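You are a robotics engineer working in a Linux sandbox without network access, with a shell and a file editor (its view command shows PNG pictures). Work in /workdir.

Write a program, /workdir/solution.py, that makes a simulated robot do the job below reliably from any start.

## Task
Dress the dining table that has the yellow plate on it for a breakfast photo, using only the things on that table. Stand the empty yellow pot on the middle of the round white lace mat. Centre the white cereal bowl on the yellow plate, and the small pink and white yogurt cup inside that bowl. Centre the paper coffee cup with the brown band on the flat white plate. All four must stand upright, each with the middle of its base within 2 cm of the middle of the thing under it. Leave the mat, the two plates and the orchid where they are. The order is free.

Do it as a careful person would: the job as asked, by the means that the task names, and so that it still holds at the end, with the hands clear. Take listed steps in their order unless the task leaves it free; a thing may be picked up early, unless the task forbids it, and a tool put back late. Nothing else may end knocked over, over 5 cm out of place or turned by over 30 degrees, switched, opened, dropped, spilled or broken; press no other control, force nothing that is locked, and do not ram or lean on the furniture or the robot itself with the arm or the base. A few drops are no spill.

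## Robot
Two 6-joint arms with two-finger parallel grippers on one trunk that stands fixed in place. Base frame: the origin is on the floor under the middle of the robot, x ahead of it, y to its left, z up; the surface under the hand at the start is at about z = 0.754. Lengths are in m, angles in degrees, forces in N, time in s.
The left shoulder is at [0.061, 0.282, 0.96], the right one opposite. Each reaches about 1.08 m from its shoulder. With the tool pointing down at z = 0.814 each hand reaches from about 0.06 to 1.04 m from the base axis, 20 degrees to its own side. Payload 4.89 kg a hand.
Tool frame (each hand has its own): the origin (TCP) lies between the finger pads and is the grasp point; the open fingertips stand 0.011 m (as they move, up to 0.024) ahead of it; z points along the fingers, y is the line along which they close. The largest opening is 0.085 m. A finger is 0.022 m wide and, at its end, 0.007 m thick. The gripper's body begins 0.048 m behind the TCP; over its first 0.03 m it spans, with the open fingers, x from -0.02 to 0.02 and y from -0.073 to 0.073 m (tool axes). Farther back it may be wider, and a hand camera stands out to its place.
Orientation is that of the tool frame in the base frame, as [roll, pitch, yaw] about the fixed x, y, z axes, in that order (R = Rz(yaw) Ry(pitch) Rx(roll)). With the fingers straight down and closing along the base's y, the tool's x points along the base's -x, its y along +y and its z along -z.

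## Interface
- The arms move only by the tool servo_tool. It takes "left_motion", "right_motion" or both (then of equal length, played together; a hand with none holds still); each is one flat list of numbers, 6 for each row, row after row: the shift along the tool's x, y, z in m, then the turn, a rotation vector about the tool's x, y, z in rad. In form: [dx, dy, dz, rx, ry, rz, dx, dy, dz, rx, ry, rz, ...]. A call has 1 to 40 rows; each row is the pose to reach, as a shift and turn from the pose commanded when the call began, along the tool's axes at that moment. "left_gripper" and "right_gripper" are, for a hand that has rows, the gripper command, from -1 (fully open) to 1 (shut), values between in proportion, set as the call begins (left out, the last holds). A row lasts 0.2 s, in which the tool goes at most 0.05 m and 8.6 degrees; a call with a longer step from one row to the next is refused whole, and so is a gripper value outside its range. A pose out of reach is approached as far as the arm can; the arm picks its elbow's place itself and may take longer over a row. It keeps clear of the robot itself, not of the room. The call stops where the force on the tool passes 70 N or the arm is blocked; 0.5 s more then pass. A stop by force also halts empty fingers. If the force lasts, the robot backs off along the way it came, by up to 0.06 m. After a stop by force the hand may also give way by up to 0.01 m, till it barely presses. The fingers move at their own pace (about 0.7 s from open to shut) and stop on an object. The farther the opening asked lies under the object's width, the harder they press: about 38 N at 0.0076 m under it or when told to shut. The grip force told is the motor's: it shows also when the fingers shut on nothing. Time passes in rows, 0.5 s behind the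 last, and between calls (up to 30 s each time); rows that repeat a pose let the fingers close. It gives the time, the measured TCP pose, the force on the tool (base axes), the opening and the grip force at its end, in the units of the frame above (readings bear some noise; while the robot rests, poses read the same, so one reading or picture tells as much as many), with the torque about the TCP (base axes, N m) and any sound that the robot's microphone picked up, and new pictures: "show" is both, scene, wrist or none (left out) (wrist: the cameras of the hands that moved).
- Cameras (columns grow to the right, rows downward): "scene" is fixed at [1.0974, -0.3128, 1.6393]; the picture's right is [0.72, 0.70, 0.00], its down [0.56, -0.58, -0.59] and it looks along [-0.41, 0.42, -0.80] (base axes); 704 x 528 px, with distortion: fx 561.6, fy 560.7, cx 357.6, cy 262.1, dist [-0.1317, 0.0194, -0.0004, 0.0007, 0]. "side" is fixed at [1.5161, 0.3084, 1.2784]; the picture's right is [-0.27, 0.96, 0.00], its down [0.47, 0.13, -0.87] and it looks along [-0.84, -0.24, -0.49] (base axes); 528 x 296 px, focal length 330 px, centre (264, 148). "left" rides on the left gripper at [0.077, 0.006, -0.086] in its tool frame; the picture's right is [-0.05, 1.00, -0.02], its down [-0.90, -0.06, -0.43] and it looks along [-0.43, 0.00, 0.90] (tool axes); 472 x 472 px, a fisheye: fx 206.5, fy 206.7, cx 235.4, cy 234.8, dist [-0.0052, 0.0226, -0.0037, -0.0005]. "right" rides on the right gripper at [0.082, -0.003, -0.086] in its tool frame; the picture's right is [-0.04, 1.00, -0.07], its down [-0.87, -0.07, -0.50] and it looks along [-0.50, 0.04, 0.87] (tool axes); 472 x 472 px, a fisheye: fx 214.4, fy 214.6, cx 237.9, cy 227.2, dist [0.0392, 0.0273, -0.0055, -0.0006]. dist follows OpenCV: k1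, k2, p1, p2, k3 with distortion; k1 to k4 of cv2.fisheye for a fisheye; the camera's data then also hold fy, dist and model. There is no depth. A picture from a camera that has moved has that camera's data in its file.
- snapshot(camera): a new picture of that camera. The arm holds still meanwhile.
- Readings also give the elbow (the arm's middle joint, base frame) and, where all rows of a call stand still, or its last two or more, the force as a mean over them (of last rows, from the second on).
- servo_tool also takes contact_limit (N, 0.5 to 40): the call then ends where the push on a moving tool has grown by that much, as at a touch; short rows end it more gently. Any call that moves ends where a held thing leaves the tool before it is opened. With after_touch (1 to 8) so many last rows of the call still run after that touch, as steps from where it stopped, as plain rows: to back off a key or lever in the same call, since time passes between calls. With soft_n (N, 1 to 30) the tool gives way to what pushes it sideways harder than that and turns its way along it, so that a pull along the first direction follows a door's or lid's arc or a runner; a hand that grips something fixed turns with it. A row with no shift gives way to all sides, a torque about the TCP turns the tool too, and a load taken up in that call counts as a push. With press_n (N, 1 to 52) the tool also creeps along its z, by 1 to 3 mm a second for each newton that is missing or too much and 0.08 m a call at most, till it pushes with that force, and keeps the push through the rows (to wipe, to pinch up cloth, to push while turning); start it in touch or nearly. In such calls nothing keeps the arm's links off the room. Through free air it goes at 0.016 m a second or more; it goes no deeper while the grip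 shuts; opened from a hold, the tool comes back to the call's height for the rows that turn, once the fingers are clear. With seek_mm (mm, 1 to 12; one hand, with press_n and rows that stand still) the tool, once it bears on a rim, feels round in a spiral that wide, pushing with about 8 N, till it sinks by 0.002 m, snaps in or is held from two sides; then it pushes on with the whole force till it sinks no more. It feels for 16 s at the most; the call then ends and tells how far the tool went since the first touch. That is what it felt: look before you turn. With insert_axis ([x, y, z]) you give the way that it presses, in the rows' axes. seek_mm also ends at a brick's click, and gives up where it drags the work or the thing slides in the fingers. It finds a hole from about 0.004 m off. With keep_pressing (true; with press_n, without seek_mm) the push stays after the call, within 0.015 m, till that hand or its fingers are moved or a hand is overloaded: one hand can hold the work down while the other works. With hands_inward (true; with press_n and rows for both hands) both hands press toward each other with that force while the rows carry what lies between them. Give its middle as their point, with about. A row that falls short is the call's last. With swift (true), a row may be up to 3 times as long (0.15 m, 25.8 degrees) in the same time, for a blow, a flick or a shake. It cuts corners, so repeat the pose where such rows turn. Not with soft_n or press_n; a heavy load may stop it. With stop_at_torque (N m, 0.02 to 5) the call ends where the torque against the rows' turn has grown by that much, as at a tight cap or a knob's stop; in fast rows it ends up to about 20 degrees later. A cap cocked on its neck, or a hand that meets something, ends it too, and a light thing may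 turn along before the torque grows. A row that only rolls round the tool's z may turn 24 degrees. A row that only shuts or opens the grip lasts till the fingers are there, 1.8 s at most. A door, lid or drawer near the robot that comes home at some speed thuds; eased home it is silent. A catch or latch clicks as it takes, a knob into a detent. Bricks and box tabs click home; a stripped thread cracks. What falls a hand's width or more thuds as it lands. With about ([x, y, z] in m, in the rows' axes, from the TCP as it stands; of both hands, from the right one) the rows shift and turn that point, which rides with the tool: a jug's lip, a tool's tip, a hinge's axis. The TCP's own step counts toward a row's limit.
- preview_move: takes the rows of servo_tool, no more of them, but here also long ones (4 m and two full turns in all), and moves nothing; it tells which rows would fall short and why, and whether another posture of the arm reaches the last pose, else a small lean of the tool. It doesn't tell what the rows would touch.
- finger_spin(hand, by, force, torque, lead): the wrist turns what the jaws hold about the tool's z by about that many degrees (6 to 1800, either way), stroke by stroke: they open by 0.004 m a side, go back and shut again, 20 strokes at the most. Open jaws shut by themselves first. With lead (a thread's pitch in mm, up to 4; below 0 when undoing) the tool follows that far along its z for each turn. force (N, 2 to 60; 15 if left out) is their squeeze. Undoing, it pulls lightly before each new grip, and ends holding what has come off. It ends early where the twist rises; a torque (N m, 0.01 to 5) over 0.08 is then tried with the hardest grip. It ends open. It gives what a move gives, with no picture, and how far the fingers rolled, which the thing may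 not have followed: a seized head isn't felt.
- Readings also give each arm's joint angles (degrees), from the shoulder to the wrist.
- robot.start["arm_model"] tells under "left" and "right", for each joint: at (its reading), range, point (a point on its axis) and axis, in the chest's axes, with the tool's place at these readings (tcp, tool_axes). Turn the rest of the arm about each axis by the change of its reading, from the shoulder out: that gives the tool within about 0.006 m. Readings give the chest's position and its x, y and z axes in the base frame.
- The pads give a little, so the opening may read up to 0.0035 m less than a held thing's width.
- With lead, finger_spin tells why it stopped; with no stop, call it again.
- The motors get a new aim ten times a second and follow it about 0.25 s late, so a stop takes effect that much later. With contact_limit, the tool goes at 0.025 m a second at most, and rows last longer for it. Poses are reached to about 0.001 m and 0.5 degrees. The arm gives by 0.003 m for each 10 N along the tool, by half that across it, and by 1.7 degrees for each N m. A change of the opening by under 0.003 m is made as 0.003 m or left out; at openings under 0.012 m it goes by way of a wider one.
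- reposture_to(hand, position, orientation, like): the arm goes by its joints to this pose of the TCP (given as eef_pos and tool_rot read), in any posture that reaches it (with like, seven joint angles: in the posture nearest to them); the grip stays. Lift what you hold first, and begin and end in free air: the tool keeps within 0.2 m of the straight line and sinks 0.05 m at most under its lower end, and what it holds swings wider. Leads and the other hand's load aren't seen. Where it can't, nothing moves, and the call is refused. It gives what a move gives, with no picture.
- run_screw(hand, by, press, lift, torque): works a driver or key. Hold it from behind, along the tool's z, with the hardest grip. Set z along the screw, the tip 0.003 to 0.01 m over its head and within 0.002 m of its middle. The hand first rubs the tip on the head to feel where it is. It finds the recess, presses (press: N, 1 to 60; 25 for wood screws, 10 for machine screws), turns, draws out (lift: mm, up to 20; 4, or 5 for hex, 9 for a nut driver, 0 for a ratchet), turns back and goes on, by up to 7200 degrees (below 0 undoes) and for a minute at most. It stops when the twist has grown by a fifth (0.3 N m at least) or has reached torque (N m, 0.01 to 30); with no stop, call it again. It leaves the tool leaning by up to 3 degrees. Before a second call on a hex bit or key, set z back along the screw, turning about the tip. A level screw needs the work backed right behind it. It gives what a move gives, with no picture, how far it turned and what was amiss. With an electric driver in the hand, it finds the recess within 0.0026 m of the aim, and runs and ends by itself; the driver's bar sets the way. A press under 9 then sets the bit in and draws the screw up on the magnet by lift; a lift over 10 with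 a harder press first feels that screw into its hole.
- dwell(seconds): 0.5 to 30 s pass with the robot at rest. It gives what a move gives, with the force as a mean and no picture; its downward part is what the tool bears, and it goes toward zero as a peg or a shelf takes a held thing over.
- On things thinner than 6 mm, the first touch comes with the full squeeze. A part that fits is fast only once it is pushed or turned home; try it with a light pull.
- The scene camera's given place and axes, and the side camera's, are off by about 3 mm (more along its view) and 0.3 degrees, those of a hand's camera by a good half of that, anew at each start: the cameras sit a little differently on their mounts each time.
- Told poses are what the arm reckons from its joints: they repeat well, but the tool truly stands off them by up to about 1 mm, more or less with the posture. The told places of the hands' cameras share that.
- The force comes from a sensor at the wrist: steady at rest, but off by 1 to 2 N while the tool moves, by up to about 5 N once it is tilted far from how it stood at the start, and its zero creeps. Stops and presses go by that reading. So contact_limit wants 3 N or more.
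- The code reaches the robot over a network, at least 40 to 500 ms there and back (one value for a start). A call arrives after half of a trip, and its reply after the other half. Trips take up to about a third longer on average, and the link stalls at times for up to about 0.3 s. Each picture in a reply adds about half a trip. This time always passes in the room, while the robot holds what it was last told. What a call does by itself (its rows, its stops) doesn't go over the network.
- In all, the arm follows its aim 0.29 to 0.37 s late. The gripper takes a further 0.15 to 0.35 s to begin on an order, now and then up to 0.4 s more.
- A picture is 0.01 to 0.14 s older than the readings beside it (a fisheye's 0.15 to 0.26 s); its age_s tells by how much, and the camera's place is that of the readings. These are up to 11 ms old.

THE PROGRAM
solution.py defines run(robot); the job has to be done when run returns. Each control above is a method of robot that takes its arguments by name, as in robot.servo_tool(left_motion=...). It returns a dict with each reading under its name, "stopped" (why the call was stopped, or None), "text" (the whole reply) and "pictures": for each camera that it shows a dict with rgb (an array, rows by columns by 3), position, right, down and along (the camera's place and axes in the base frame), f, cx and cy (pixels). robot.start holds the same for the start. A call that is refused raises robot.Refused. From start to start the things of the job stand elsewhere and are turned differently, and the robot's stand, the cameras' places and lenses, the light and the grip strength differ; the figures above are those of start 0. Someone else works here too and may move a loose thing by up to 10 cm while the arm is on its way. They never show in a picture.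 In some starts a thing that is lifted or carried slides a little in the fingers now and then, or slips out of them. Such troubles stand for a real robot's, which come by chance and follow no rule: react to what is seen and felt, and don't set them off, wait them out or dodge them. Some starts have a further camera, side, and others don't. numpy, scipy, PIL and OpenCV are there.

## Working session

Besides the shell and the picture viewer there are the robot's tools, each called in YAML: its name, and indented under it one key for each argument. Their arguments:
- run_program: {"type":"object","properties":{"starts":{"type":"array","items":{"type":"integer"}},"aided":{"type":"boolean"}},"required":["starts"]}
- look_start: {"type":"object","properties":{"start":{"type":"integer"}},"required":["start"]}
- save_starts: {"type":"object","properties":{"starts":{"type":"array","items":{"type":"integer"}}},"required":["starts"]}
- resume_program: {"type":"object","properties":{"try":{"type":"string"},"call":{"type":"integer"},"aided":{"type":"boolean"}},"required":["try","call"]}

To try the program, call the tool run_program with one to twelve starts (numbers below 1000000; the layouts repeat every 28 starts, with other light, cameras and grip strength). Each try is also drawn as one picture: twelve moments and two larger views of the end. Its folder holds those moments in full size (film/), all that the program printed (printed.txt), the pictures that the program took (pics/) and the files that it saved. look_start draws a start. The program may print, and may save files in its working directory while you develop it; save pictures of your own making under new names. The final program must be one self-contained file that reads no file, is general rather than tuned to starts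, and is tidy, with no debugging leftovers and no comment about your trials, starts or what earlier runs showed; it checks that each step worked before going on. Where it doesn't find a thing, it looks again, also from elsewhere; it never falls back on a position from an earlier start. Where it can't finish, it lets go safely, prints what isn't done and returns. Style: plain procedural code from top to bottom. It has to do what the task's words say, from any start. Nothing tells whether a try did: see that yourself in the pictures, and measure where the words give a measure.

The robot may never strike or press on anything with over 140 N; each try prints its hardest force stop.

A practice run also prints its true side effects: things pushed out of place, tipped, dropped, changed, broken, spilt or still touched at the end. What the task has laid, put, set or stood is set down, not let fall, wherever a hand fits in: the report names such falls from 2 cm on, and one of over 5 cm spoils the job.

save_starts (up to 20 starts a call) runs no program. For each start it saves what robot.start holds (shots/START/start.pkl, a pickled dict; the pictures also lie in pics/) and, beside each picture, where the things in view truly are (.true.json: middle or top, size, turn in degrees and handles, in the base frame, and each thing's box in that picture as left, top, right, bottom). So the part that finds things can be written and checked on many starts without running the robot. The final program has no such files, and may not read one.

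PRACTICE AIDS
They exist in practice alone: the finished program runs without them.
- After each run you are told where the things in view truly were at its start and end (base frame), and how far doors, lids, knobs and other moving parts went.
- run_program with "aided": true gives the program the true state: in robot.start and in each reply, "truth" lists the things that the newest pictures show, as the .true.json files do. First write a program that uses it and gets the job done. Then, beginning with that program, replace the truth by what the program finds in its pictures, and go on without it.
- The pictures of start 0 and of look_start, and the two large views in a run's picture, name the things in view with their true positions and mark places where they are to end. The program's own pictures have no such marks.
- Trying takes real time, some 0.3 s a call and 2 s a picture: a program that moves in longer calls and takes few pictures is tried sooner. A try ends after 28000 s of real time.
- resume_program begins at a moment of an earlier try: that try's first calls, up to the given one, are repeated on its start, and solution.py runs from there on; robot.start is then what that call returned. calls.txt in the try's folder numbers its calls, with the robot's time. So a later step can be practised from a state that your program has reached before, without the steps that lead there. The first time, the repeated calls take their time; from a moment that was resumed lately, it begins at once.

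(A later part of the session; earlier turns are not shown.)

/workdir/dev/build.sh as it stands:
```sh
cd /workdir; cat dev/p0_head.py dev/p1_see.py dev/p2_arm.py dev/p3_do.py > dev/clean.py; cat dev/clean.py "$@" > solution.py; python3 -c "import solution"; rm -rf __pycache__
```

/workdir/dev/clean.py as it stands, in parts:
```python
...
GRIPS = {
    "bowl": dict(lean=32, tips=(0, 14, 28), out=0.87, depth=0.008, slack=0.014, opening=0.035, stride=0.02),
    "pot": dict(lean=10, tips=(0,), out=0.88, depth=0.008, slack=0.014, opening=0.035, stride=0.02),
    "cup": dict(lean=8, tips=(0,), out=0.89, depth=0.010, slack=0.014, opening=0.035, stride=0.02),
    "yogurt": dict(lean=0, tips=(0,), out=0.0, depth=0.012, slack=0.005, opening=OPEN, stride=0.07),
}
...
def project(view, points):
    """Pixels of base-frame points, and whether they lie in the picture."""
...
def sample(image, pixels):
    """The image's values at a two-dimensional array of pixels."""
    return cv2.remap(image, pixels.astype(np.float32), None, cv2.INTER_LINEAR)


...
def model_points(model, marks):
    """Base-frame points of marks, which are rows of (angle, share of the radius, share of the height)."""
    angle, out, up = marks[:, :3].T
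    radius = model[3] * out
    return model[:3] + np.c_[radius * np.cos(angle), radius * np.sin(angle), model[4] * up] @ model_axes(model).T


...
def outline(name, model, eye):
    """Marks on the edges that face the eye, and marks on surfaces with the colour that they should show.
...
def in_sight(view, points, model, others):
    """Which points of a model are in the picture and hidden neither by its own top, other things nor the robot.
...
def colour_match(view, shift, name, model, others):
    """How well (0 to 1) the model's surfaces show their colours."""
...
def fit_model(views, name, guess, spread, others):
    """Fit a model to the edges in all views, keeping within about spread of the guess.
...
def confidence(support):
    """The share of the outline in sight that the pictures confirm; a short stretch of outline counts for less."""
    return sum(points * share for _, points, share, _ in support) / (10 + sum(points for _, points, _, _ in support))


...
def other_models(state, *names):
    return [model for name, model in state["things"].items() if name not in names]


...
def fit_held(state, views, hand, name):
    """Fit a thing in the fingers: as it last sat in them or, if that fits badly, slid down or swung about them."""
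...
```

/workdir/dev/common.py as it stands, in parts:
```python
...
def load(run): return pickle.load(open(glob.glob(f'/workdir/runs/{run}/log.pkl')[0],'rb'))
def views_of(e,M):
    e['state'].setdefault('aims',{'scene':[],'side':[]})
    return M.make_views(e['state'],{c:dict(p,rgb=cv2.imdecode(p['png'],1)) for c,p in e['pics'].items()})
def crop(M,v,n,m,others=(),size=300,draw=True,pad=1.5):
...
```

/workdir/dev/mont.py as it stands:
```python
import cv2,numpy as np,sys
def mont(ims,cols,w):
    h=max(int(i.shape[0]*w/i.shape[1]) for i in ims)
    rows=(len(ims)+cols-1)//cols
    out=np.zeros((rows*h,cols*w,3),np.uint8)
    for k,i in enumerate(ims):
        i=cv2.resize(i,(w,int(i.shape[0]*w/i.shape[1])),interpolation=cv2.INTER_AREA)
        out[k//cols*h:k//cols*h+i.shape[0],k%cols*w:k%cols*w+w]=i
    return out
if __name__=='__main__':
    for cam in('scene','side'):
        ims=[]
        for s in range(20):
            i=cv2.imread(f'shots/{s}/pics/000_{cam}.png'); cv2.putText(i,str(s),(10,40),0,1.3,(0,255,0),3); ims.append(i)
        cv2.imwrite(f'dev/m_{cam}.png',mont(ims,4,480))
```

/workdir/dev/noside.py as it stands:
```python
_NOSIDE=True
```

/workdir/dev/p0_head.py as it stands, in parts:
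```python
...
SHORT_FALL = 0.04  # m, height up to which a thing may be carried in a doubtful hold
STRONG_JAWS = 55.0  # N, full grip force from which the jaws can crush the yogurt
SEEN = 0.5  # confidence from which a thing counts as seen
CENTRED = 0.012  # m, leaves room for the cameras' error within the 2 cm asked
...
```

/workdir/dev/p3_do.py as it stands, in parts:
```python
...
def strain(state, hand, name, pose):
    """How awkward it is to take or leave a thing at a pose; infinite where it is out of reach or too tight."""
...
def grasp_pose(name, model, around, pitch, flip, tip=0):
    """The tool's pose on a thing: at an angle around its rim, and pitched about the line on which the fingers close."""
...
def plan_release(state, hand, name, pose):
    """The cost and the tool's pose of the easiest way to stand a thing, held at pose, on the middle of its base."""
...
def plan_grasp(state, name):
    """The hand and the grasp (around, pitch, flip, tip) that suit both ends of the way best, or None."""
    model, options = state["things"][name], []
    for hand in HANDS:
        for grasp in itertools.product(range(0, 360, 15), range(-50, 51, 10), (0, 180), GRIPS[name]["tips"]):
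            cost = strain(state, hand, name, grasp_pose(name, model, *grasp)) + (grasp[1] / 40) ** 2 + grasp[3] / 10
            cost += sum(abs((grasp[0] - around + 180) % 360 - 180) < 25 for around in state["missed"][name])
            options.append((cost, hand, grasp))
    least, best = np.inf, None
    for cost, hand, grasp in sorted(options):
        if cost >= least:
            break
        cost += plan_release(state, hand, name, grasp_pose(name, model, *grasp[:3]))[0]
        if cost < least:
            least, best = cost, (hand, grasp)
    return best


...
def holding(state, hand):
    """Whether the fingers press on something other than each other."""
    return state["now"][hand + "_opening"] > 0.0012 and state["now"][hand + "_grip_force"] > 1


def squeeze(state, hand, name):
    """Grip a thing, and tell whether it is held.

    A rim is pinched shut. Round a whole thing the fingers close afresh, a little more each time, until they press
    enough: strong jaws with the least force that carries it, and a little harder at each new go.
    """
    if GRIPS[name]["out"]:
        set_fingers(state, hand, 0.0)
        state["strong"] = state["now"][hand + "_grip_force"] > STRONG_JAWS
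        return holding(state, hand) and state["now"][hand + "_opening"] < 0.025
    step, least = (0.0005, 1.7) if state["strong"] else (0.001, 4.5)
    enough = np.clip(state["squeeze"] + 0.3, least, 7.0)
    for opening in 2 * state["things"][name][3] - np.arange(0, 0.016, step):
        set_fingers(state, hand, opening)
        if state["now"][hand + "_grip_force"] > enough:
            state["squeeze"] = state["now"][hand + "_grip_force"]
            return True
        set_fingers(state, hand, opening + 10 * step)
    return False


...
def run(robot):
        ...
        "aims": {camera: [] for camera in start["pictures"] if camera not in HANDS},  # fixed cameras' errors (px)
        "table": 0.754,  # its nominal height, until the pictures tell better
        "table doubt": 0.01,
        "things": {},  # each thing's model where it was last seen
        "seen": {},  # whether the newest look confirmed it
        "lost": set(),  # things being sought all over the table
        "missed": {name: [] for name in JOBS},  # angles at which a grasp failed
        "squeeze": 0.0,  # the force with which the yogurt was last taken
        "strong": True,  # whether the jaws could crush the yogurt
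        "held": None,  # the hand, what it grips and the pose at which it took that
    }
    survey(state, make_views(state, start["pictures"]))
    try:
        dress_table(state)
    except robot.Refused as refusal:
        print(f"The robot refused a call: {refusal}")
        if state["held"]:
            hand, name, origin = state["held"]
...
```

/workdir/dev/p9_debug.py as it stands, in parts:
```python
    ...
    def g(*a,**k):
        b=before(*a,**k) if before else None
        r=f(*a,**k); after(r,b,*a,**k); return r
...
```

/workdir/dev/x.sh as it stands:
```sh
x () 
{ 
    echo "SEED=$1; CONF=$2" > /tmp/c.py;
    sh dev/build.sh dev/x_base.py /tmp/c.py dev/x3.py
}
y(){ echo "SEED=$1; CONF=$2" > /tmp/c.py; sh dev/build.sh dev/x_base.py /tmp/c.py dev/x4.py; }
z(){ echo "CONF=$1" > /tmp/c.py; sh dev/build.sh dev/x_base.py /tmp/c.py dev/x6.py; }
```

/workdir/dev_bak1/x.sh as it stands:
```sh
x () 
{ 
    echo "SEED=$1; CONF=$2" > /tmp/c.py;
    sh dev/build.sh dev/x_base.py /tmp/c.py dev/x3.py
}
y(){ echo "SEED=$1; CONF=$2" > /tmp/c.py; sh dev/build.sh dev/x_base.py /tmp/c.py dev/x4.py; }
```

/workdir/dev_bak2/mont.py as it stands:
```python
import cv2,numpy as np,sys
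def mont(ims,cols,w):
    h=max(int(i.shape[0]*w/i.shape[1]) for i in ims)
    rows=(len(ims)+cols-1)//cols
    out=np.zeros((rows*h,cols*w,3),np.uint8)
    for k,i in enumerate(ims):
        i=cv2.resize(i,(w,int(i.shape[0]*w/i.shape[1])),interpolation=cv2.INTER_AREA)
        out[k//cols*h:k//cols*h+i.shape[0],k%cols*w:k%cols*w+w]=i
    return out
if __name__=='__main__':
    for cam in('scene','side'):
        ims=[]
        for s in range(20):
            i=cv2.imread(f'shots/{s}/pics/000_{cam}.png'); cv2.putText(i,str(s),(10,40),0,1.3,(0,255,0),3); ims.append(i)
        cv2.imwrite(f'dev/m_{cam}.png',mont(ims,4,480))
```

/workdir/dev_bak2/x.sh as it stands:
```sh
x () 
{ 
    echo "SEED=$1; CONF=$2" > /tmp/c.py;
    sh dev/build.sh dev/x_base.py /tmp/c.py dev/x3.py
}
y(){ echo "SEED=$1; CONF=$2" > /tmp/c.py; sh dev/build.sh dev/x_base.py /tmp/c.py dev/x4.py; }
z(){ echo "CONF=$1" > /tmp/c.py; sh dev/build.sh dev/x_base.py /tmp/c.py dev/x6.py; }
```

```bash
cd /workdir && python3 - <<'EOF'
import glob,re,os
rows=[]
for d in sorted(glob.glob('runs/*')):
    if not os.path.exists(d+'/trace.txt') or int(d[5:8])<44: continue
    T=open(d+'/trace.txt').read(); L=T.split('\n')
    shut=[float(l.split()[4]) for l in L if l.startswith('  fingers') and l.split()[2]=='0.0']
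    st=0
    for l in L:
        if l.startswith('** yogurt'): st=1; kick=0
        elif st==1 and 'left the tool' in l: kick+=1
        elif st==1 and l.startswith('** sq'): st=2; f=float(l.split()[-1]); fs=[]; inj=False; dz=[]
        elif st==2 and 'INJ' in l: inj=True; st=3
        elif st==2 and l.startswith('  move'): fs.append(float(re.search(r'op \S+ (\S+)',l).group(1)))
        elif st==2 and 'inhand' in l: dz.append(float(re.search(r'\[(.*?)\]',l).group(1).split()[2]))
        if st==3 or (st==2 and l.startswith('  fingers')):
            st=0; rows.append((max(shut) if shut else 0,d[5:],[round(s) for s in shut[:3]],kick,f,min(fs) if fs else None,sum(dz),'INJ' if inj else ''))
for r in sorted(rows): print(*r[1:])
EOF
```

```text
058_start152 [19, 22, 21] 0 5.9 5.2 1.0 
048_start124 [21, 24, 22] 0 6.1 5.6 1.0 
048_start128 [26, 27, 28] 0 7.6 4.3 -2.0 
054_start132 [28, 30, 29] 0 5.0 4.6 1.0 INJ
054_start132 [28, 30, 29] 1 7.2 6.6 2.0 
058_start154 [29, 31, 29] 0 8.6 4.6 0.0 
058_start154 [29, 31, 29] 1 5.7 0.1 -30.0 
058_start149 [27, 32, 30] 1 5.8 5.1 -1.0 
048_start129 [27, 32, 32] 1 7.2 5.9 1.0 
054_start133 [31, 32, 31] 1 5.9 5.2 -1.0 INJ
057_start133 [31, 33, 31] 0 32.1 31.7 2.0 
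057_start133 [31, 33, 31] 0 32.9 32.4 2.0 
057_start133 [31, 33, 31] 1 5.0 4.8 -3.0 INJ
058_start151 [28, 33, 30] 1 5.5 4.6 0.0 
048_start125 [33, 35, 33] 1 9.8 8.1 1.0 
045_start115 [40, 40, 40] 0 11.3 10.9 -1.0 
058_start145 [35, 41, 40] 1 4.8 3.9 1.0 
045_start120 [39, 41, 40] 0 10.5 10.4 0.0 
059_start160 [38, 42, 41] 0 6.0 4.9 -3.0 
059_start164 [41, 44, 40] 2 4.9 4.2 -1.0 
058_start147 [43, 46, 44] 0 6.3 4.7 1.0 
045_start112 [42, 48, 43] 0 13.1 12.5 1.0 
058_start144 [46, 48, 45] 0 6.0 5.2 0.0 
045_start123 [47, 52, 49] 0 7.2 6.4 0.0 
059_start165 [49, 52, 51] 0 8.4 7.6 0.0 
048_start130 [51, 53, 50] 0 6.5 1.7 0.0 
049_start130 [51, 53, 50] 0 8.7 4.2 -2.0 
057_start138 [48, 54, 53] 0 7.4 6.7 1.0 INJ
059_start163 [50, 56, 54] 0 6.9 6.1 2.0 
059_start166 [54, 56, 56] 0 9.6 8.8 1.0 
058_start146 [54, 59, 54] 0 5.1 4.5 1.0 
049_start126 [57, 60, 58] 0 3.0 2.0 2.0 
048_start126 [57, 60] 0 2.9 2.5 1.0 
048_start131 [55, 60, 58] 0 2.4 1.6 0.0 
045_start113 [59, 60, 57] 0 2.9 2.2 0.0 
059_start158 [59, 61, 56] 0 3.1 0.5 -1.0 
054_start134 [60, 63, 59] 0 1.9 1.5 1.0 INJ
054_start134 [60, 63, 59] 0 3.7 1.3 -18.0 
054_start134 [60, 63, 59] 0 4.1 3.1 0.0 
058_start143 [62, 64, 65] 0 2.4 2.0 1.0 
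054_start135 [64, 65, 64] 0 3.4 3.3 2.0 INJ
054_start135 [64, 65, 64] 0 4.4 4.0 1.0 
057_start139 [63, 66, 65] 0 2.0 1.6 -3.0 INJ
045_start116 [66, 67, 65] 0 1.9 0.8 0.0 
054_start137 [68, 71, 67] 0 2.8 2.1 1.0 INJ
054_start137 [68, 71, 67] 0 3.9 3.0 0.0 
045_start121 [66, 72, 71] 0 3.0 2.3 1.0 
049_start127 [76, 74, 76] 0 3.5 2.3 0.0 
048_start127 [75, 75, 76] 0 3.3 2.6 0.0 
059_start159 [73, 76, 74] 0 3.4 2.7 0.0 
047_start119 [74, 76, 75] 0 3.1 1.8 1.0 
046_start119 [75, 77, 76] 0 1.8 1.7 0.0 
057_start141 [76, 77, 77] 0 3.5 2.5 1.0 INJ
057_start140 [74, 78, 72] 0 2.5 1.8 0.0 INJ
057_start140 [74, 78, 72] 0 3.8 0.6 -23.0 
058_start150 [76, 80, 78] 0 2.7 0.8 0.0 
058_start153 [79, 82, 81] 0 3.3 2.5 1.0 
045_start118 [78, 84, 78] 0 2.5 0.0 -15.0 
045_start118 [78, 84, 78] 0 5.6 4.1 0.0 
049_start118 [78, 84, 78] 0 2.6 0.1 -18.0 
049_start118 [78, 84, 78] 0 5.1 4.2 -1.0 
054_start136 [82, 86, 80] 0 3.5 2.5 1.0 INJ
054_start136 [82, 86, 80] 0 5.1 3.7 -1.0 
045_start117 [81, 86, 86] 0 3.4 2.7 2.0 
059_start161 [87, 88, 87] 0 2.9 1.3 1.0 
045_start114 [87, 88, 87] 0 3.7 2.8 1.0 
059_start156 [84, 89, 88] 0 3.1 2.3 0.0 
059_start157 [87, 91, 88] 0 2.0 1.0 1.0 
058_start148 [89, 91, 89] 0 2.0 0.6 2.0 
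059_start155 [94, 95, 95] 0 2.0 1.3 1.0 
059_start155 [94, 95, 95] 0 2.9 2.4 8.0 
059_start162 [94, 95, 93] 0 2.6 1.4 1.0 
045_start122 [91, 95, 93] 0 2.9 1.5 1.0 
057_start142 [89, 96, 94] 0 3.2 2.5 1.0 INJ
```

```bash
cd /workdir && for d in runs/059_start164 runs/058_start152 runs/058_start151 runs/058_start145; do t=$(awk '/\*\* yogurt/{f=1} f&&/move left True/{n++; if(n==3){print $5; exit}}' $d/trace.txt); echo $d $t $(grep " $t s" $d/calls.txt) $(grep -m1 '\*\* yogurt' $d/trace.txt); awk '/\*\* yogurt/{f=1} f&&/move left/{n++; if(n<=5)print}' $d/trace.txt | cut -c1-70; done; . dev/x.sh; y 1 "dict(d=.012,first=.0695,n=22,p=-10,step=.0005,f=1.7,back=.005)"
```

```text
runs/059_start164 92.7 72 92.7 s servo_tool dev dev_bak1 dev_bak2 pics runs shots solution.py start0 yogurt ('left', (90, -10, 0, 0))
  move left True t 85.0 [0.874 0.372 0.947] err [ 0.  1. -2.] F [-0.7,
  move left True t 88.0 [0.872 0.373 0.856] err [ 1. -0.  0.] F [-0.2,
  move left True t 92.7 [0.883 0.373 0.797] err [-0. -0.  0.] F [-0.6,
  move left True t 139.2 [0.883 0.373 0.816] err [-0.  0. -1.] F [-0.4
  move left True t 141.6 [0.883 0.373 0.828] err [0. 0. 0.] F [0.1, -0
runs/058_start152 127.4 96 127.4 s servo_tool dev dev_bak1 dev_bak2 pics runs shots solution.py start0 yogurt ('left', (75, -10, 0, 0))
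  move left True t 116.6 [0.907 0.26  0.951] err [-0. -0. -1.] F [-1.5
  move left True t 121.3 [0.909 0.26  0.859] err [0. 1. 1.] F [-1.5, 0
  move left True t 127.4 [0.919 0.258 0.8  ] err [-0. -0. -0.] F [-0.5
  move left True t 153.9 [0.919 0.258 0.819] err [-0. -0. -1.] F [-0.3
  move left True t 157.7 [0.919 0.258 0.829] err [1. 0. 0.] F [-1.3, 0
runs/058_start151 112.6 96 112.6 s servo_tool dev dev_bak1 dev_bak2 pics runs shots solution.py start0 yogurt ('left', (135, 0, 0, 0))
  move left True t 102.8 [0.542 0.828 0.963] err [ 0.  0. -0.] F [0.0,
  move left True t 106.8 [0.541 0.829 0.872] err [ 0. -0. -0.] F [0.3,
  move left True t 112.6 [0.541 0.829 0.812] err [0. 0. 0.] F [-0.1, -
  move left True t 136.4 [0.541 0.83  0.83 ] err [ 0. -0. -1.] F [0.7,
  move left True t 139.2 [0.541 0.829 0.84 ] err [0. 0. 0.] F [-0.1, 0
runs/058_start145 133.4 100 133.4 s servo_tool dev dev_bak1 dev_bak2 pics runs shots solution.py start0 yogurt ('left', (120, 10, 0, 0))
  move left True t 116.8 [0.494 0.799 0.95 ] err [ 0.  0. -1.] F [-0.6
  move left True t 121.5 [0.493 0.801 0.858] err [ 0. -1. -0.] F [-0.1
  move left True t 133.4 [0.494 0.8   0.95 ] err [0. 0. 0.] F [-0.6, 0
  move left True t 135.6 [0.574 0.793 0.95 ] err [ 0. -1. -1.] F [-0.2
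  move left True t 140.0 [0.574 0.792 0.858] err [-0. -0.  0.] F [-0.5
```

```bash
cd /workdir && grep -n "^SEED" solution.py && tail -3 solution.py | cut -c1-120
```

```text
903:SEED=1; CONF=dict(d=.012,first=.0695,n=22,p=-10,step=.0005,f=1.7,back=.005)
        fing(s,.085,1); pass
        if any(heard) or o<.0637: break
    print(c,'CRACK' if any(heard) else 'ok',k+1,*out)
```

resume_program:
  try: "059_start164"
  call: 72
  aided: true

```text
start 164: the program ran to its end; ended at 513 s after 250 calls; force stops 0; side effects: the hand isn't clear of left yogurt; picture: runs/060_start164/film.png
truly, at the start (base frame, m): short crock middle [0.777, -0.21, 0.807], turned -176.0 degrees; plastic lace doily middle [0.934, -0.052, 0.749], turned -176.0 degrees; cereal bowl middle [1.014, 0.21, 0.773], turned -176.0 degrees; waffle plate middle [0.77, 0.207, 0.756], turned -176.0 degrees; yogurt cup middle [0.883, 0.372, 0.779], turned -176.0 degrees; paper coffee cup middle [0.575, -0.205, 0.802], turned -176.0 degrees; breakfast plate middle [0.635, 0.008, 0.756], turned -176.0 degrees
truly, at the end (base frame, m): short crock middle [0.777, -0.21, 0.807], turned -176.0 degrees; plastic lace doily middle [0.934, -0.052, 0.749], turned -176.0 degrees; cereal bowl middle [0.772, 0.208, 0.777], turned -172.0 degrees; waffle plate middle [0.77, 0.206, 0.756], turned -176.0 degrees; yogurt cup middle [0.885, 0.374, 0.779], turned -176.0 degrees; paper coffee cup middle [0.575, -0.205, 0.802], turned -176.0 degrees; breakfast plate middle [0.635, 0.008, 0.756], turned -176.0 degrees; dining chair middle [1.125, 0.477, 0.413], turned -37.0 degrees
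{'d': 0.012, 'first': 0.0695, 'n': 22, 'p': -10, 'step': 0.0005, 'f': 1.7, 'back': 0.005} ok 10 15:65.5>66.2/2.0L-0.8/1.7P3.2 8:67.5>68.0/1.8L-0.8/1.5P3.3 16:64.5>65.5/2.5L-1.2/3.0P3.9 9:67.0>68.0/2.0L-1.4/1.6P2.6 2:!64.5>65.5/2.9L-0.9/2.5P5.4 24:64.5>65.2/1.9L-1.2/1.4P0.1 32:65.5>66.2/2.7L-0.8/2.4P4.9 3:65.0>65.9/2.0L-0.4/1.5P1.8 25:64.5>65.2/2.3L-1.5/1.5P3.2 14:62.5>63.7/2.7L-0.8/1.9P4.5
```

resume_program:
  try: "058_start152"
  call: 96
  aided: true

```text
start 152: the program ran to its end; ended at 905 s after 424 calls; force stops 0; side effects: the hand isn't clear of left yogurt; picture: runs/061_start152/film.png
truly, at the start (base frame, m): short crock middle [0.757, -0.311, 0.804], turned 179.0 degrees; plastic lace doily middle [0.928, -0.17, 0.749], turned 179.0 degrees; cereal bowl middle [1.034, 0.083, 0.774], turned 179.0 degrees; waffle plate middle [0.791, 0.104, 0.757], turned 179.0 degrees; yogurt cup middle [0.919, 0.257, 0.78], turned 179.0 degrees; paper coffee cup middle [0.556, -0.286, 0.803], turned 179.0 degrees; breakfast plate middle [0.637, -0.08, 0.757], turned 179.0 degrees
truly, at the end (base frame, m): short crock middle [0.757, -0.311, 0.804], turned 179.0 degrees; plastic lace doily middle [0.928, -0.17, 0.749], turned 179.0 degrees; cereal bowl middle [0.79, 0.102, 0.778], turned 174.0 degrees; waffle plate middle [0.791, 0.104, 0.757], turned 179.0 degrees; yogurt cup middle [0.92, 0.259, 0.78], turned -178.0 degrees; paper coffee cup middle [0.556, -0.286, 0.803], turned 179.0 degrees; breakfast plate middle [0.637, -0.08, 0.757], turned 179.0 degrees; dining chair middle [1.171, 0.338, 0.414], turned -42.0 degrees
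{'d': 0.012, 'first': 0.0695, 'n': 22, 'p': -10, 'step': 0.0005, 'f': 1.7, 'back': 0.005} ok 22 5:68.0>68.8/1.8L-1.9/1.5P1.5 33:67.5>69.1/1.9L-2.6/2.3P2.1 6:68.0>68.8/1.9L-2.2/2.0P2.4 35:68.0>69.1/1.8L-3.5/1.2P2.5 28:67.0>68.5/1.8L-1.2/1.8P1.5 14:66.0>67.3/1.8L-1.8/1.8P2.1 22:66.0>66.7/1.9L-1.6/1.7P2.2 29:67.0>68.5/2.1L-0.9/2.2P2.9 15:65.5>66.7/1.8L-1.6/1.9P2.3 6:68.0>68.8/1.9L-0.7/1.7P3.7 18:64.5>65.7/2.2L-2.1/1.5P2.4 6:67.5>68.8/2.0L-2.0/1.4P1.8 17:64.5>66.0/2.0L-1.9/1.6P2.1 16:64.0>65.7/3.6L-1.5/2.8P4.2 18:64.5>66.0/2.0L-2.3/1.5P0.8 24:66.5>67.6/2.0L-1.9/1.3P1.2 34:68.0>69.1/2.2L-2.2/1.4P1.6 23:66.0>66.7/2.2L-2.4/1.8P1.2 1:68.0>69.1/2.1L-2.2/1.9P2.5 19:65.0>66.0/2.4L-1.6/1.4P1.1 31:68.0>68.8/1.8L-2.0/1.4P1.9 22:66.0>67.3/2.2L-1.7/1.6P3.4
```

```bash
cd /workdir && python3 - <<'EOF'
def sub(path, old, new):
    s=open(path).read(); assert s.count(old)==1,(path,old,s.count(old)); open(path,'w').write(s.replace(old,new))
p0='dev/p0_head.py'; p3='dev/p3_do.py'
sub(p0,"STRONG_JAWS = 55.0  # N, full grip force from which the jaws can crush the yogurt\n","GENTLE = (1.7, 4.5)  # N, the least and the most that the fingers are asked to press on the yogurt\n")
sub(p3,"""    enough: strong jaws with the least force that carries it, and a little harder at each new go.
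""","""    enough: with the least force that carries it, and a little harder at each new go.
""")
sub(p3,"""        state["strong"] = state["now"][hand + "_grip_force"] > STRONG_JAWS
""","")
sub(p3,"""    step, least = (0.0005, 1.7) if state["strong"] else (0.001, 4.5)
    enough = np.clip(state["squeeze"] + 0.3, least, 7.0)
    for opening in 2 * state["things"][name][3] - np.arange(0, 0.016, step):
""","""    enough = np.clip(state["squeeze"] + 0.3, *GENTLE)
    for opening in 2 * state["things"][name][3] - np.arange(0, 0.016, 0.0005):
""")
sub(p3,"opening + 10 * step","opening + 0.005")
sub(p3,"""        "strong": True,  # whether the jaws could crush the yogurt
""","")
EOF
sh dev/build.sh dev/p9_debug.py; cat dev/common.py; awk '/\*\* yogurt/{f=1} f{print} /\*\* pot/{if(f)exit}' runs/059_start155/trace.txt | grep -v "fingers\|yell:" | cut -c1-150
```

```text
import json,glob,pickle,numpy as np
NAMES={'short crock':'pot','plastic lace doily':'mat','cereal bowl':'bowl','waffle plate':'yellow plate','yogurt cup':'yogurt','paper coffee cup':'cup','breakfast plate':'white plate'}
def truth(s):
    th={}
    for f in glob.glob(f'/workdir/shots/{s}/pics/*.true.json'):
        for t in json.load(open(f))['things']:
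            th[NAMES.get(t['name'],t['name'])]=t
    return th
def start(s): return pickle.load(open(f'/workdir/shots/{s}/start.pkl','rb'))
import cv2
def load(run): return pickle.load(open(glob.glob(f'/workdir/runs/{run}/log.pkl')[0],'rb'))
def views_of(e,M):
    e['state'].setdefault('aims',{'scene':[],'side':[]})
    return M.make_views(e['state'],{c:dict(p,rgb=cv2.imdecode(p['png'],1)) for c,p in e['pics'].items()})
def crop(M,v,n,m,others=(),size=300,draw=True,pad=1.5):
    c,ok=M.project(v,(m[:3]+M.model_axes(m)[:,2]*m[4]/2)[None]); c=c[0]
    w=pad*np.hypot(2*m[3],m[4])*v['f']/np.linalg.norm(m[:3]-v['position']); k=size/w
    i=cv2.warpAffine(v['rgb'][...,::-1],np.array([[k,0,size/2-k*c[0]],[0,k,size/2-k*c[1]]]),(size,size),flags=cv2.INTER_CUBIC)
    if draw:
        P=M.model_points(m,M.outline(n,m,v['position'])[0]); vis=M.in_sight(v,P,m,others)
        for p in M.project(v,P[vis])[0]: cv2.circle(i,tuple(np.round((p-c)*k+size/2).astype(int).tolist()),1,(0,200,0),-1)
    cv2.putText(i,v['camera'],(3,14),0,.5,(255,255,0),1)
    return i
** yogurt ('left', (135, 10, 0, 0))
  move left True t 77.1 [0.507 0.855 0.958] err [-0.  1. -1.] F [0.0, 0.5, 0.5] op 0.0853 0.1 
look 20 ['left']
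  move left True t 80.2 [0.508 0.855 0.866] err [ 0. -1. -0.] F [0.7, 0.6, 1.2] op 0.0853 0.1 
look 21 ['left']
  move left True t 84.5 [0.5   0.848 0.808] err [-0.  0.  0.] F [0.2, 0.9, 0.9] op 0.0853 0.1 
look 22 ['left']
** sq True 0.0655 2.0
  move left True t 126.0 [0.5   0.848 0.826] err [0. 0. 0.] F [0.2, 0.9, -0.8] op 0.0655 1.8 
look 23 ['left']
    inhand yogurt [ 9.  9. -4.] [ 7. -6.] 0.74 err [0. 0. 0.]
** SLID 23 yogurt [ 9.  9. -4.] [ 7. -6.] 0.74
look 24 ['left']
    inhand yogurt [ -8. -10.   5.] [-0. -0.] 0.41 err [0. 0. 0.]
** SLID 24 yogurt [ -8. -10.   5.] [-7.  6.] 0.41
  move left False t 129.5 [0.5   0.849 0.801] err [-0.  0.  5.] F [0.3, 0.6, -0.1] op 0.0651 1.3 stopped in row 9 (left hand): the force on the tool c
  move left True t 132.5 [0.5   0.848 0.801] err [-0. -0.  0.] F [0.5, 0.6, 0.7] op 0.0752 0.1 
  move left True t 135.9 [0.503 0.852 0.831] err [ 0. -0. -0.] F [0.6, 0.7, 0.1] op 0.0853 0.2 
look 25 ['left']
** look 25 yogurt moved [-0.009 -0.01 ]
  move left True t 140.1 [0.511 0.859 0.889] err [ 0. -0. -0.] F [0.5, 0.9, -0.1] op 0.0853 0.0 
  move left True t 141.8 [0.511 0.859 0.958] err [ 0. -0.  1.] F [0.5, 0.2, 0.1] op 0.0853 0.0 
look 26 ['left']
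** yogurt ('left', (135, 10, 0, 0))
  move left True t 147.6 [0.508 0.853 0.958] err [-1.  1. -0.] F [0.7, 0.8, 0.1] op 0.0853 0.1 
look 27 ['left']
  move left True t 150.3 [0.508 0.853 0.866] err [-0.  0.  0.] F [0.3, 1.0, 1.3] op 0.0853 0.1 
look 28 ['left']
  move left True t 154.7 [0.5   0.846 0.808] err [ 0. -0. -0.] F [0.6, 1.1, 0.4] op 0.0853 0.0 
look 29 ['left']
** sq True 0.0651 2.9
  move left True t 198.3 [0.501 0.846 0.826] err [-0.  0. -0.] F [0.5, 0.9, -0.1] op 0.0651 2.9 
look 30 ['left']
    inhand yogurt [11.  7. -4.] [ 6. -6.] 0.68 err [0. 0. 0.]
** SLID 30 yogurt [11.  7. -4.] [ 6. -6.] 0.68
  move left True t 200.5 [0.5   0.846 0.842] err [ 0. -0.  0.] F [0.5, 0.8, -0.8] op 0.0651 2.9 
  move left True t 202.8 [0.506 0.779 0.842] err [-0.  0. -0.] F [0.9, 1.1, -0.3] op 0.0651 2.8 
look 31 ['left']
    inhand yogurt [-7. -8.  5.] [-1.  1.] 0.49 err [0. 0. 0.]
** SLID 31 yogurt [-7. -8.  5.] [-6.  5.] 0.49
  move left True t 205.4 [0.506 0.78  0.883] err [-0.  0.  0.] F [0.7, 0.8, -0.2] op 0.0651 2.4 
  move left True t 207.7 [0.512 0.713 0.883] err [1. 0. 1.] F [-0.2, 1.5, -0.4] op 0.0651 3.0 
look 32 ['left']
    inhand yogurt [-7. -8.  7.] [-4.  3.] 0.77 err [0. 0. 0.]
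** SLID 32 yogurt [-7. -8.  7.] [-6.  5.] 0.77
  move left True t 210.4 [0.518 0.646 0.879] err [-0.  0. -0.] F [-0.3, 2.2, 0.2] op 0.0651 2.9 
look 33 ['left']
    inhand yogurt [-0. -0.  0.] [-6.  5.] 0.8 err [0. 0. 0.]
  move left True t 212.8 [0.521 0.649 0.878] err [ 0. -1. -0.] F [0.4, 0.5, 0.2] op 0.0651 2.5 
look 34 ['left']
    inhand yogurt [-0. -0. -0.] [-1. -0.] 0.85 err [0. 0. 0.]
  move left False t 217.8 [0.521 0.649 0.804] err [ 0.  1. 10.] F [0.5, 1.1, 0.6] op 0.0651 2.6 stopped in row 20 (left hand): the force on the tool c
  move left True t 220.7 [0.521 0.649 0.81 ] err [-0.  0. -0.] F [0.4, 0.8, 0.7] op 0.0756 0.1 
  move left True t 224.1 [0.525 0.653 0.839] err [ 0. -0. -0.] F [0.2, 0.6, 0.9] op 0.0853 0.1 
look 35 ['left']
  move left True t 228.3 [0.533 0.66  0.898] err [-0. -1.  1.] F [0.7, 1.1, 0.4] op 0.0853 0.1 
  move left True t 230.0 [0.533 0.66  0.958] err [-0. -0.  0.] F [0.9, 1.4, 0.5] op 0.0853 0.1 
look 36 ['left']
** pot ('left', (105, 0, 0, 0))
```

```bash
cd /workdir && cat > dev/t_held.py <<'EOF'
import sys; sys.path.insert(0,'dev')
from common import *
from mont import mont
import clean as M
L=load(sys.argv[1]); ims=[]
for a in sys.argv[2:]:
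    e=L[int(a)]; V=views_of(e,M); st=e['state']; hand,n=st['held'][:2]
    m,sup=M.fit_held(st,V,hand,n); o=M.other_models(st,n); g=st['things'][n]
    print(a,'guess',g.round(3),'fit',m.round(3),round(M.confidence(sup),2),[(x[0]['camera'],round(x[1]),round(float(x[2]),2),x[3].round(1)) for x in sup])
    for mm in (g,m): ims+=[crop(M,v,n,mm,o,size=330) for v in V]
cv2.imwrite('dev/v.png',mont(ims,4,330))
EOF
python3 dev/t_held.py 059_start155 23 30 32
```

```text
23 guess [ 0.5    0.849  0.777  0.035  0.062  0.    -0.   ] fit [ 0.509  0.857  0.773  0.035  0.062  0.116 -0.105] 0.74 [('left', 32, 0.97, array([ 0. , -0.6]))]
30 guess [ 0.499  0.847  0.777  0.035  0.062  0.    -0.   ] fit [ 0.51   0.855  0.773  0.035  0.062  0.112 -0.101] 0.68 [('left', 32, 0.89, array([-0.1, -0.6]))]
32 guess [ 0.518  0.717  0.83   0.035  0.062  0.032 -0.032] fit [ 0.511  0.709  0.837  0.035  0.062 -0.064  0.06 ] 0.77 [('scene', 11, 0.79, array([-0.2, -0.8])), ('left', 46, 0.93, array([ 0.2, -1. ]))]
```

View /workdir/dev/v.png

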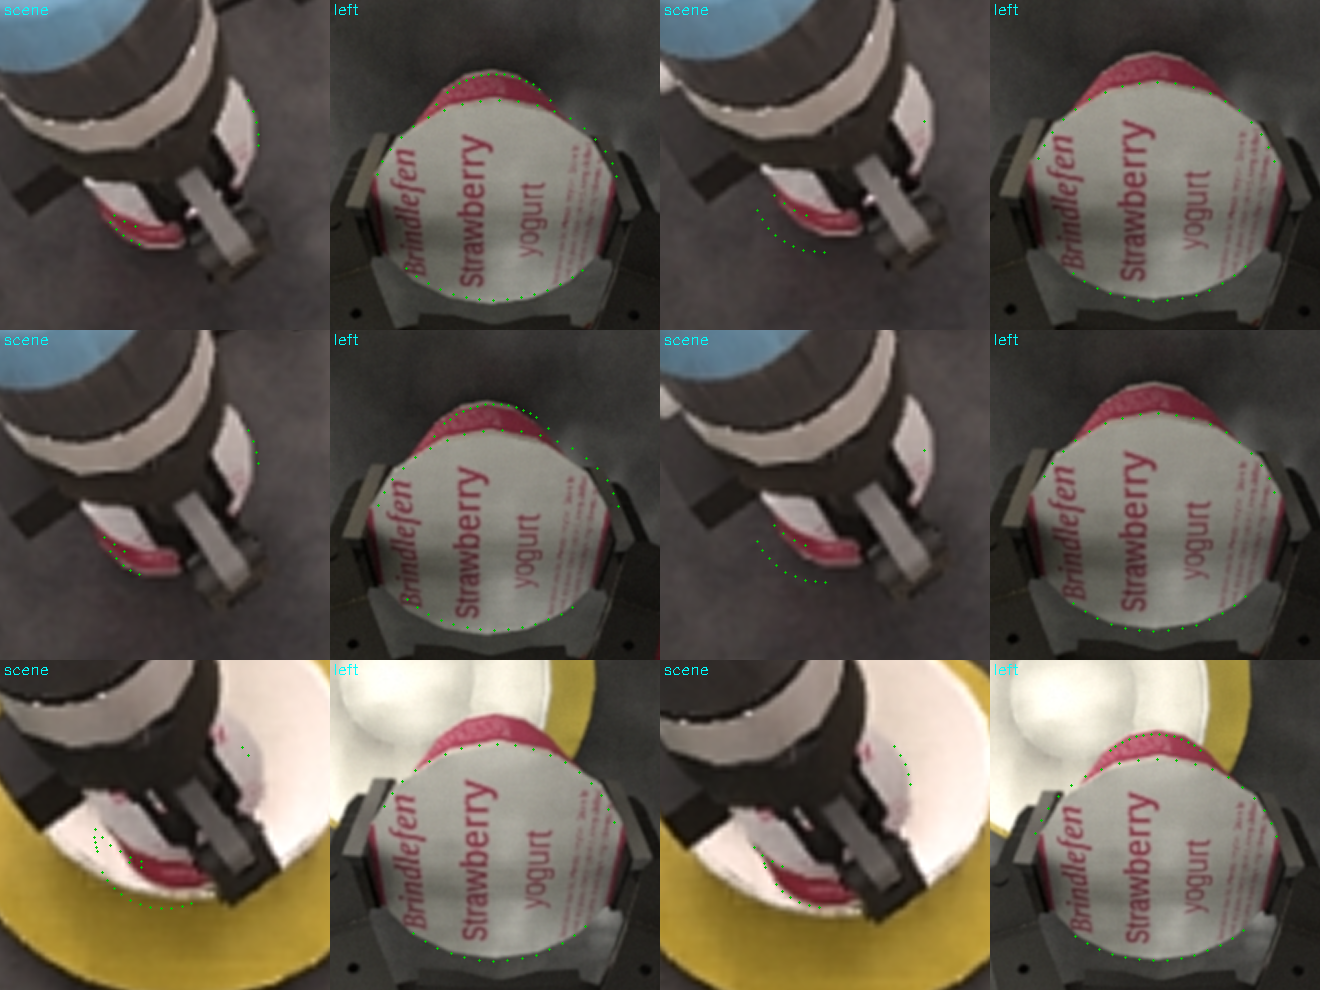

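```bash
cd /workdir && cat > /tmp/t.py <<'EOF'
import sys; sys.path.insert(0,'dev')
from common import *
import clean as M
L=load('059_start155')
for a in (23,24,30,31):
    e=L[a]; V=views_of(e,M); st=e['state']; hand,n=st['held'][:2]
    g=L[23 if a==24 else a]['state']['things'][n]; o=M.other_models(st,n)
    m,sup=M.fit_model(V,n,g,np.array([0.01, 0.01, 0.01, 0.0002, 0.0005, 0.12, 0.12]),o)
    print(a,m.round(3),round(M.confidence(sup),2),[(x[0]['camera'],round(x[1]),round(float(x[2]),2),round(float(M.colour_match(x[0],x[3],n,m,o)),2)) for x in sup])
    v=V[-1]
    for c,marks in M.outline(n,m,v['position'])[1]:
        P=M.model_points(m,marks); ok=M.in_sight(v,P,m,o)
        print('  ',c,M.sample(v['colours'][c],M.project(v,P[ok])[0][None]).round(1) if ok.any() else None)
EOF
python3 /tmp/t.py; grep -h '^\*\* yogurt' runs/0[45][4-9]*/trace.txt | awk '{print $5}' | sort | uniq -c
```

```text
23 [ 0.501  0.848  0.778  0.035  0.062  0.006 -0.006] 0.64 [('left', 47, 0.78, 0.96)]
   white [[0.  0.1 0.5 0.9 1.  1.  0.7 0.2 0.4 0.9 1.  1.  1.  1.  1.  0.9 0.9]]
   pink [[1. 1. 1. 1. 1. 1. 1. 1. 1.]]
24 [ 0.501  0.848  0.778  0.035  0.062  0.004 -0.007] 0.4 [('left', 47, 0.49, 0.59)]
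   white [[0.  0.  0.2 0.5 0.6 0.6 0.4 0.  0.1 0.5 0.6 0.7 0.7 0.8 0.7 0.6 0.6]]
   pink [[1. 1. 1. 1. 1. 1. 1. 1. 1.]]
30 [ 0.502  0.846  0.778  0.035  0.062  0.008 -0.003] 0.59 [('left', 49, 0.72, 0.86)]
   white [[0.  0.1 0.5 0.8 0.8 0.9 0.6 0.1 0.3 0.8 0.9 1.  1.  1.  1.  0.8 0.8]]
   pink [[1. 1. 1. 1. 1. 1. 1. 1. 1. 1. 1.]]
31 [ 0.507  0.779  0.794  0.035  0.062 -0.017  0.01 ] 0.49 [('scene', 15, 0.73, 1.0), ('left', 47, 0.52, 0.64)]
   white [[0.  0.  0.1 0.6 0.6 0.6 0.3 0.  0.2 0.4 0.6 0.7 0.8 0.8 0.8 0.5 0.7]]
   pink [[1. 1. 1. 1. 1. 1. 1. 1. 1.]]
     20 
     38 -10,
      9 -20,
      6 -30,
      4 -50,
     18 0,
     11 10,
      2 20,
      5 30,
      4 50,
```

```bash
cd /workdir && python3 - <<'EOF'
def sub(path, old, new):
    s=open(path).read(); assert s.count(old)==1,(path,old,s.count(old)); open(path,'w').write(s.replace(old,new))
p3='dev/p3_do.py'
sub(p3,"""            cost = strain(state, hand, name, grasp_pose(name, model, *grasp)) + (grasp[1] / 40) ** 2 + grasp[3] / 10
            cost += sum(abs((grasp[0] - around + 180) % 360 - 180) < 25 for around in state["missed"][name])
""","""            pose = grasp_pose(name, model, *grasp)
            cost = strain(state, hand, name, pose) + (grasp[1] / 40) ** 2 + grasp[3] / 10
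            cost += sum(abs((grasp[0] - around + 180) % 360 - 180) < 25 for around in state["missed"][name])
            if not GRIPS[name]["out"]:  # with its side of the tool raised, the hand's camera sees little but the lid
                cost += 3 * max(pose[1][2, 0], 0)
""")
EOF
sh dev/build.sh dev/p9_debug.py; nproc; cat > /tmp/t.py <<'EOF'
import sys,os; os.environ['OMP_NUM_THREADS']='1'; sys.path.insert(0,'dev')
from common import *
import clean as M
from multiprocessing import Pool
def f(d):
    T=open(d+'/trace.txt').read().split('\n'); k=None
    for l in T:
        if l.startswith('look '): k=int(l.split()[1])
        if l.startswith('** yogurt'): old=l; break
    st=pickle.load(open(d+'/log.pkl','rb'))[k]['state']
    h,g=M.plan_grasp(st,'yogurt'); p=M.grasp_pose('yogurt',st['things']['yogurt'],*g)
    c,r=M.plan_release(st,h,'yogurt',p)
    return d[5:],old[10:],(h,g),round(float(p[1][2,0]),2),round(float(M.strain(st,h,'yogurt',p)),2),round(float(c),2)
with Pool(4) as P:
    for r in P.map(f,sorted(glob.glob('runs/05[89]_*'))): print(*r)
EOF
python3 /tmp/t.py
```

```text
2
058_start143 ('left', (90, -10, 0, 0)) ('left', (90, -10, 0, 0)) -0.17 0.0 0.1
058_start144 ('left', (135, 10, 0, 0)) ('left', (135, 0, 0, 0)) 0.0 0.0 0.21
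058_start145 ('left', (120, 10, 0, 0)) ('left', (135, 0, 0, 0)) 0.0 0.0 0.51
058_start146 ('left', (90, 0, 0, 0)) ('left', (90, 0, 0, 0)) -0.0 0.06 0.12
058_start147 ('left', (75, -10, 0, 0)) ('left', (75, -10, 0, 0)) -0.17 0.15 0.12
058_start148 ('left', (90, -10, 0, 0)) ('left', (90, -10, 0, 0)) -0.17 0.0 0.11
058_start149 ('left', (270, 0, 180, 0)) ('left', (270, 0, 180, 0)) 0.0 0.0 0.16
058_start150 ('left', (90, -10, 0, 0)) ('left', (90, -10, 0, 0)) -0.17 0.0 0.13
058_start151 ('left', (135, 0, 0, 0)) ('left', (135, 0, 0, 0)) 0.0 0.0 0.19
058_start152 ('left', (75, -10, 0, 0)) ('left', (75, -10, 0, 0)) -0.17 0.01 0.15
058_start153 ('left', (135, 10, 0, 0)) ('left', (135, 0, 0, 0)) -0.0 0.0 0.19
058_start154 ('left', (135, 0, 0, 0)) ('left', (135, 0, 0, 0)) 0.0 0.0 0.15
059_start155 ('left', (135, 10, 0, 0)) ('left', (135, 0, 0, 0)) 0.0 0.0 0.19
059_start156 ('left', (75, -20, 0, 0)) ('left', (75, -20, 0, 0)) -0.34 0.0 0.14
059_start157 ('left', (90, -10, 0, 0)) ('left', (90, -10, 0, 0)) -0.17 0.0 0.09
059_start158 ('left', (90, 0, 0, 0)) ('left', (90, 0, 0, 0)) 0.0 0.01 0.18
059_start159 ('left', (90, -10, 0, 0)) ('left', (90, -10, 0, 0)) -0.17 0.0 0.16
059_start160 ('left', (90, -10, 0, 0)) ('left', (90, -10, 0, 0)) -0.17 0.03 0.17
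059_start161 ('left', (135, 10, 0, 0)) ('left', (135, 0, 0, 0)) -0.0 0.0 0.18
059_start162 ('left', (75, -20, 0, 0)) ('left', (75, -20, 0, 0)) -0.34 0.0 0.14
059_start163 ('left', (90, -10, 0, 0)) ('left', (90, -10, 0, 0)) -0.17 0.0 0.11
059_start164 ('left', (90, -10, 0, 0)) ('left', (90, -10, 0, 0)) -0.17 0.0 0.11
059_start165 ('left', (90, -10, 0, 0)) ('left', (90, -10, 0, 0)) -0.17 0.0 0.13
059_start166 ('left', (90, -20, 0, 0)) ('left', (90, -20, 0, 0)) -0.34 0.0 0.15
```

```bash
cd /workdir && python3 - <<'EOF'
import glob,re,collections
C=collections.Counter(); conf=[]
for d in sorted(glob.glob('runs/05[4789]_*')):
    for l in open(d+'/trace.txt'):
        m=re.search(r' op (\S+) (\S+)',l)
        if m and (float(m.group(1))>0.08 or abs(float(m.group(1))-.035)<.002): C[float(m.group(2))]+=1
        if 'inhand yogurt' in l and d[5:8] in('058','059'): conf.append((float(l.split('err')[0].split()[-1]),d[5:]))
print(sorted(C.items())); print(sorted(conf)[:14],len(conf))
EOF
```

```text
[(0.0, 554), (0.1, 619), (0.2, 65), (0.3, 11), (0.4, 6), (0.5, 4), (0.6, 5), (0.7, 2), (0.8, 1), (1.3, 1)]
[(0.41, '059_start155'), (0.49, '059_start155'), (0.64, '058_start151'), (0.65, '058_start144'), (0.68, '058_start144'), (0.68, '059_start155'), (0.7, '058_start144'), (0.71, '059_start161'), (0.72, '058_start151'), (0.72, '059_start161'), (0.74, '058_start145'), (0.74, '058_start150'), (0.74, '059_start155'), (0.75, '059_start162')] 103
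```

```bash
cd /workdir && sed -i 's/state\["now"\]\[hand + "_grip_force"\] > 1$/state["now"][hand + "_grip_force"] > 0.4/' dev/p3_do.py && grep -n '> 0.4$' dev/p3_do.py && sh dev/build.sh dev/p8_resume.py dev/noside.py dev/p9_debug.py; awk 'length>120 {print FILENAME": "FNR": "length}' dev/clean.py
```

```text
320:    return state["now"][hand + "_opening"] > 0.0012 and state["now"][hand + "_grip_force"] > 0.4
```

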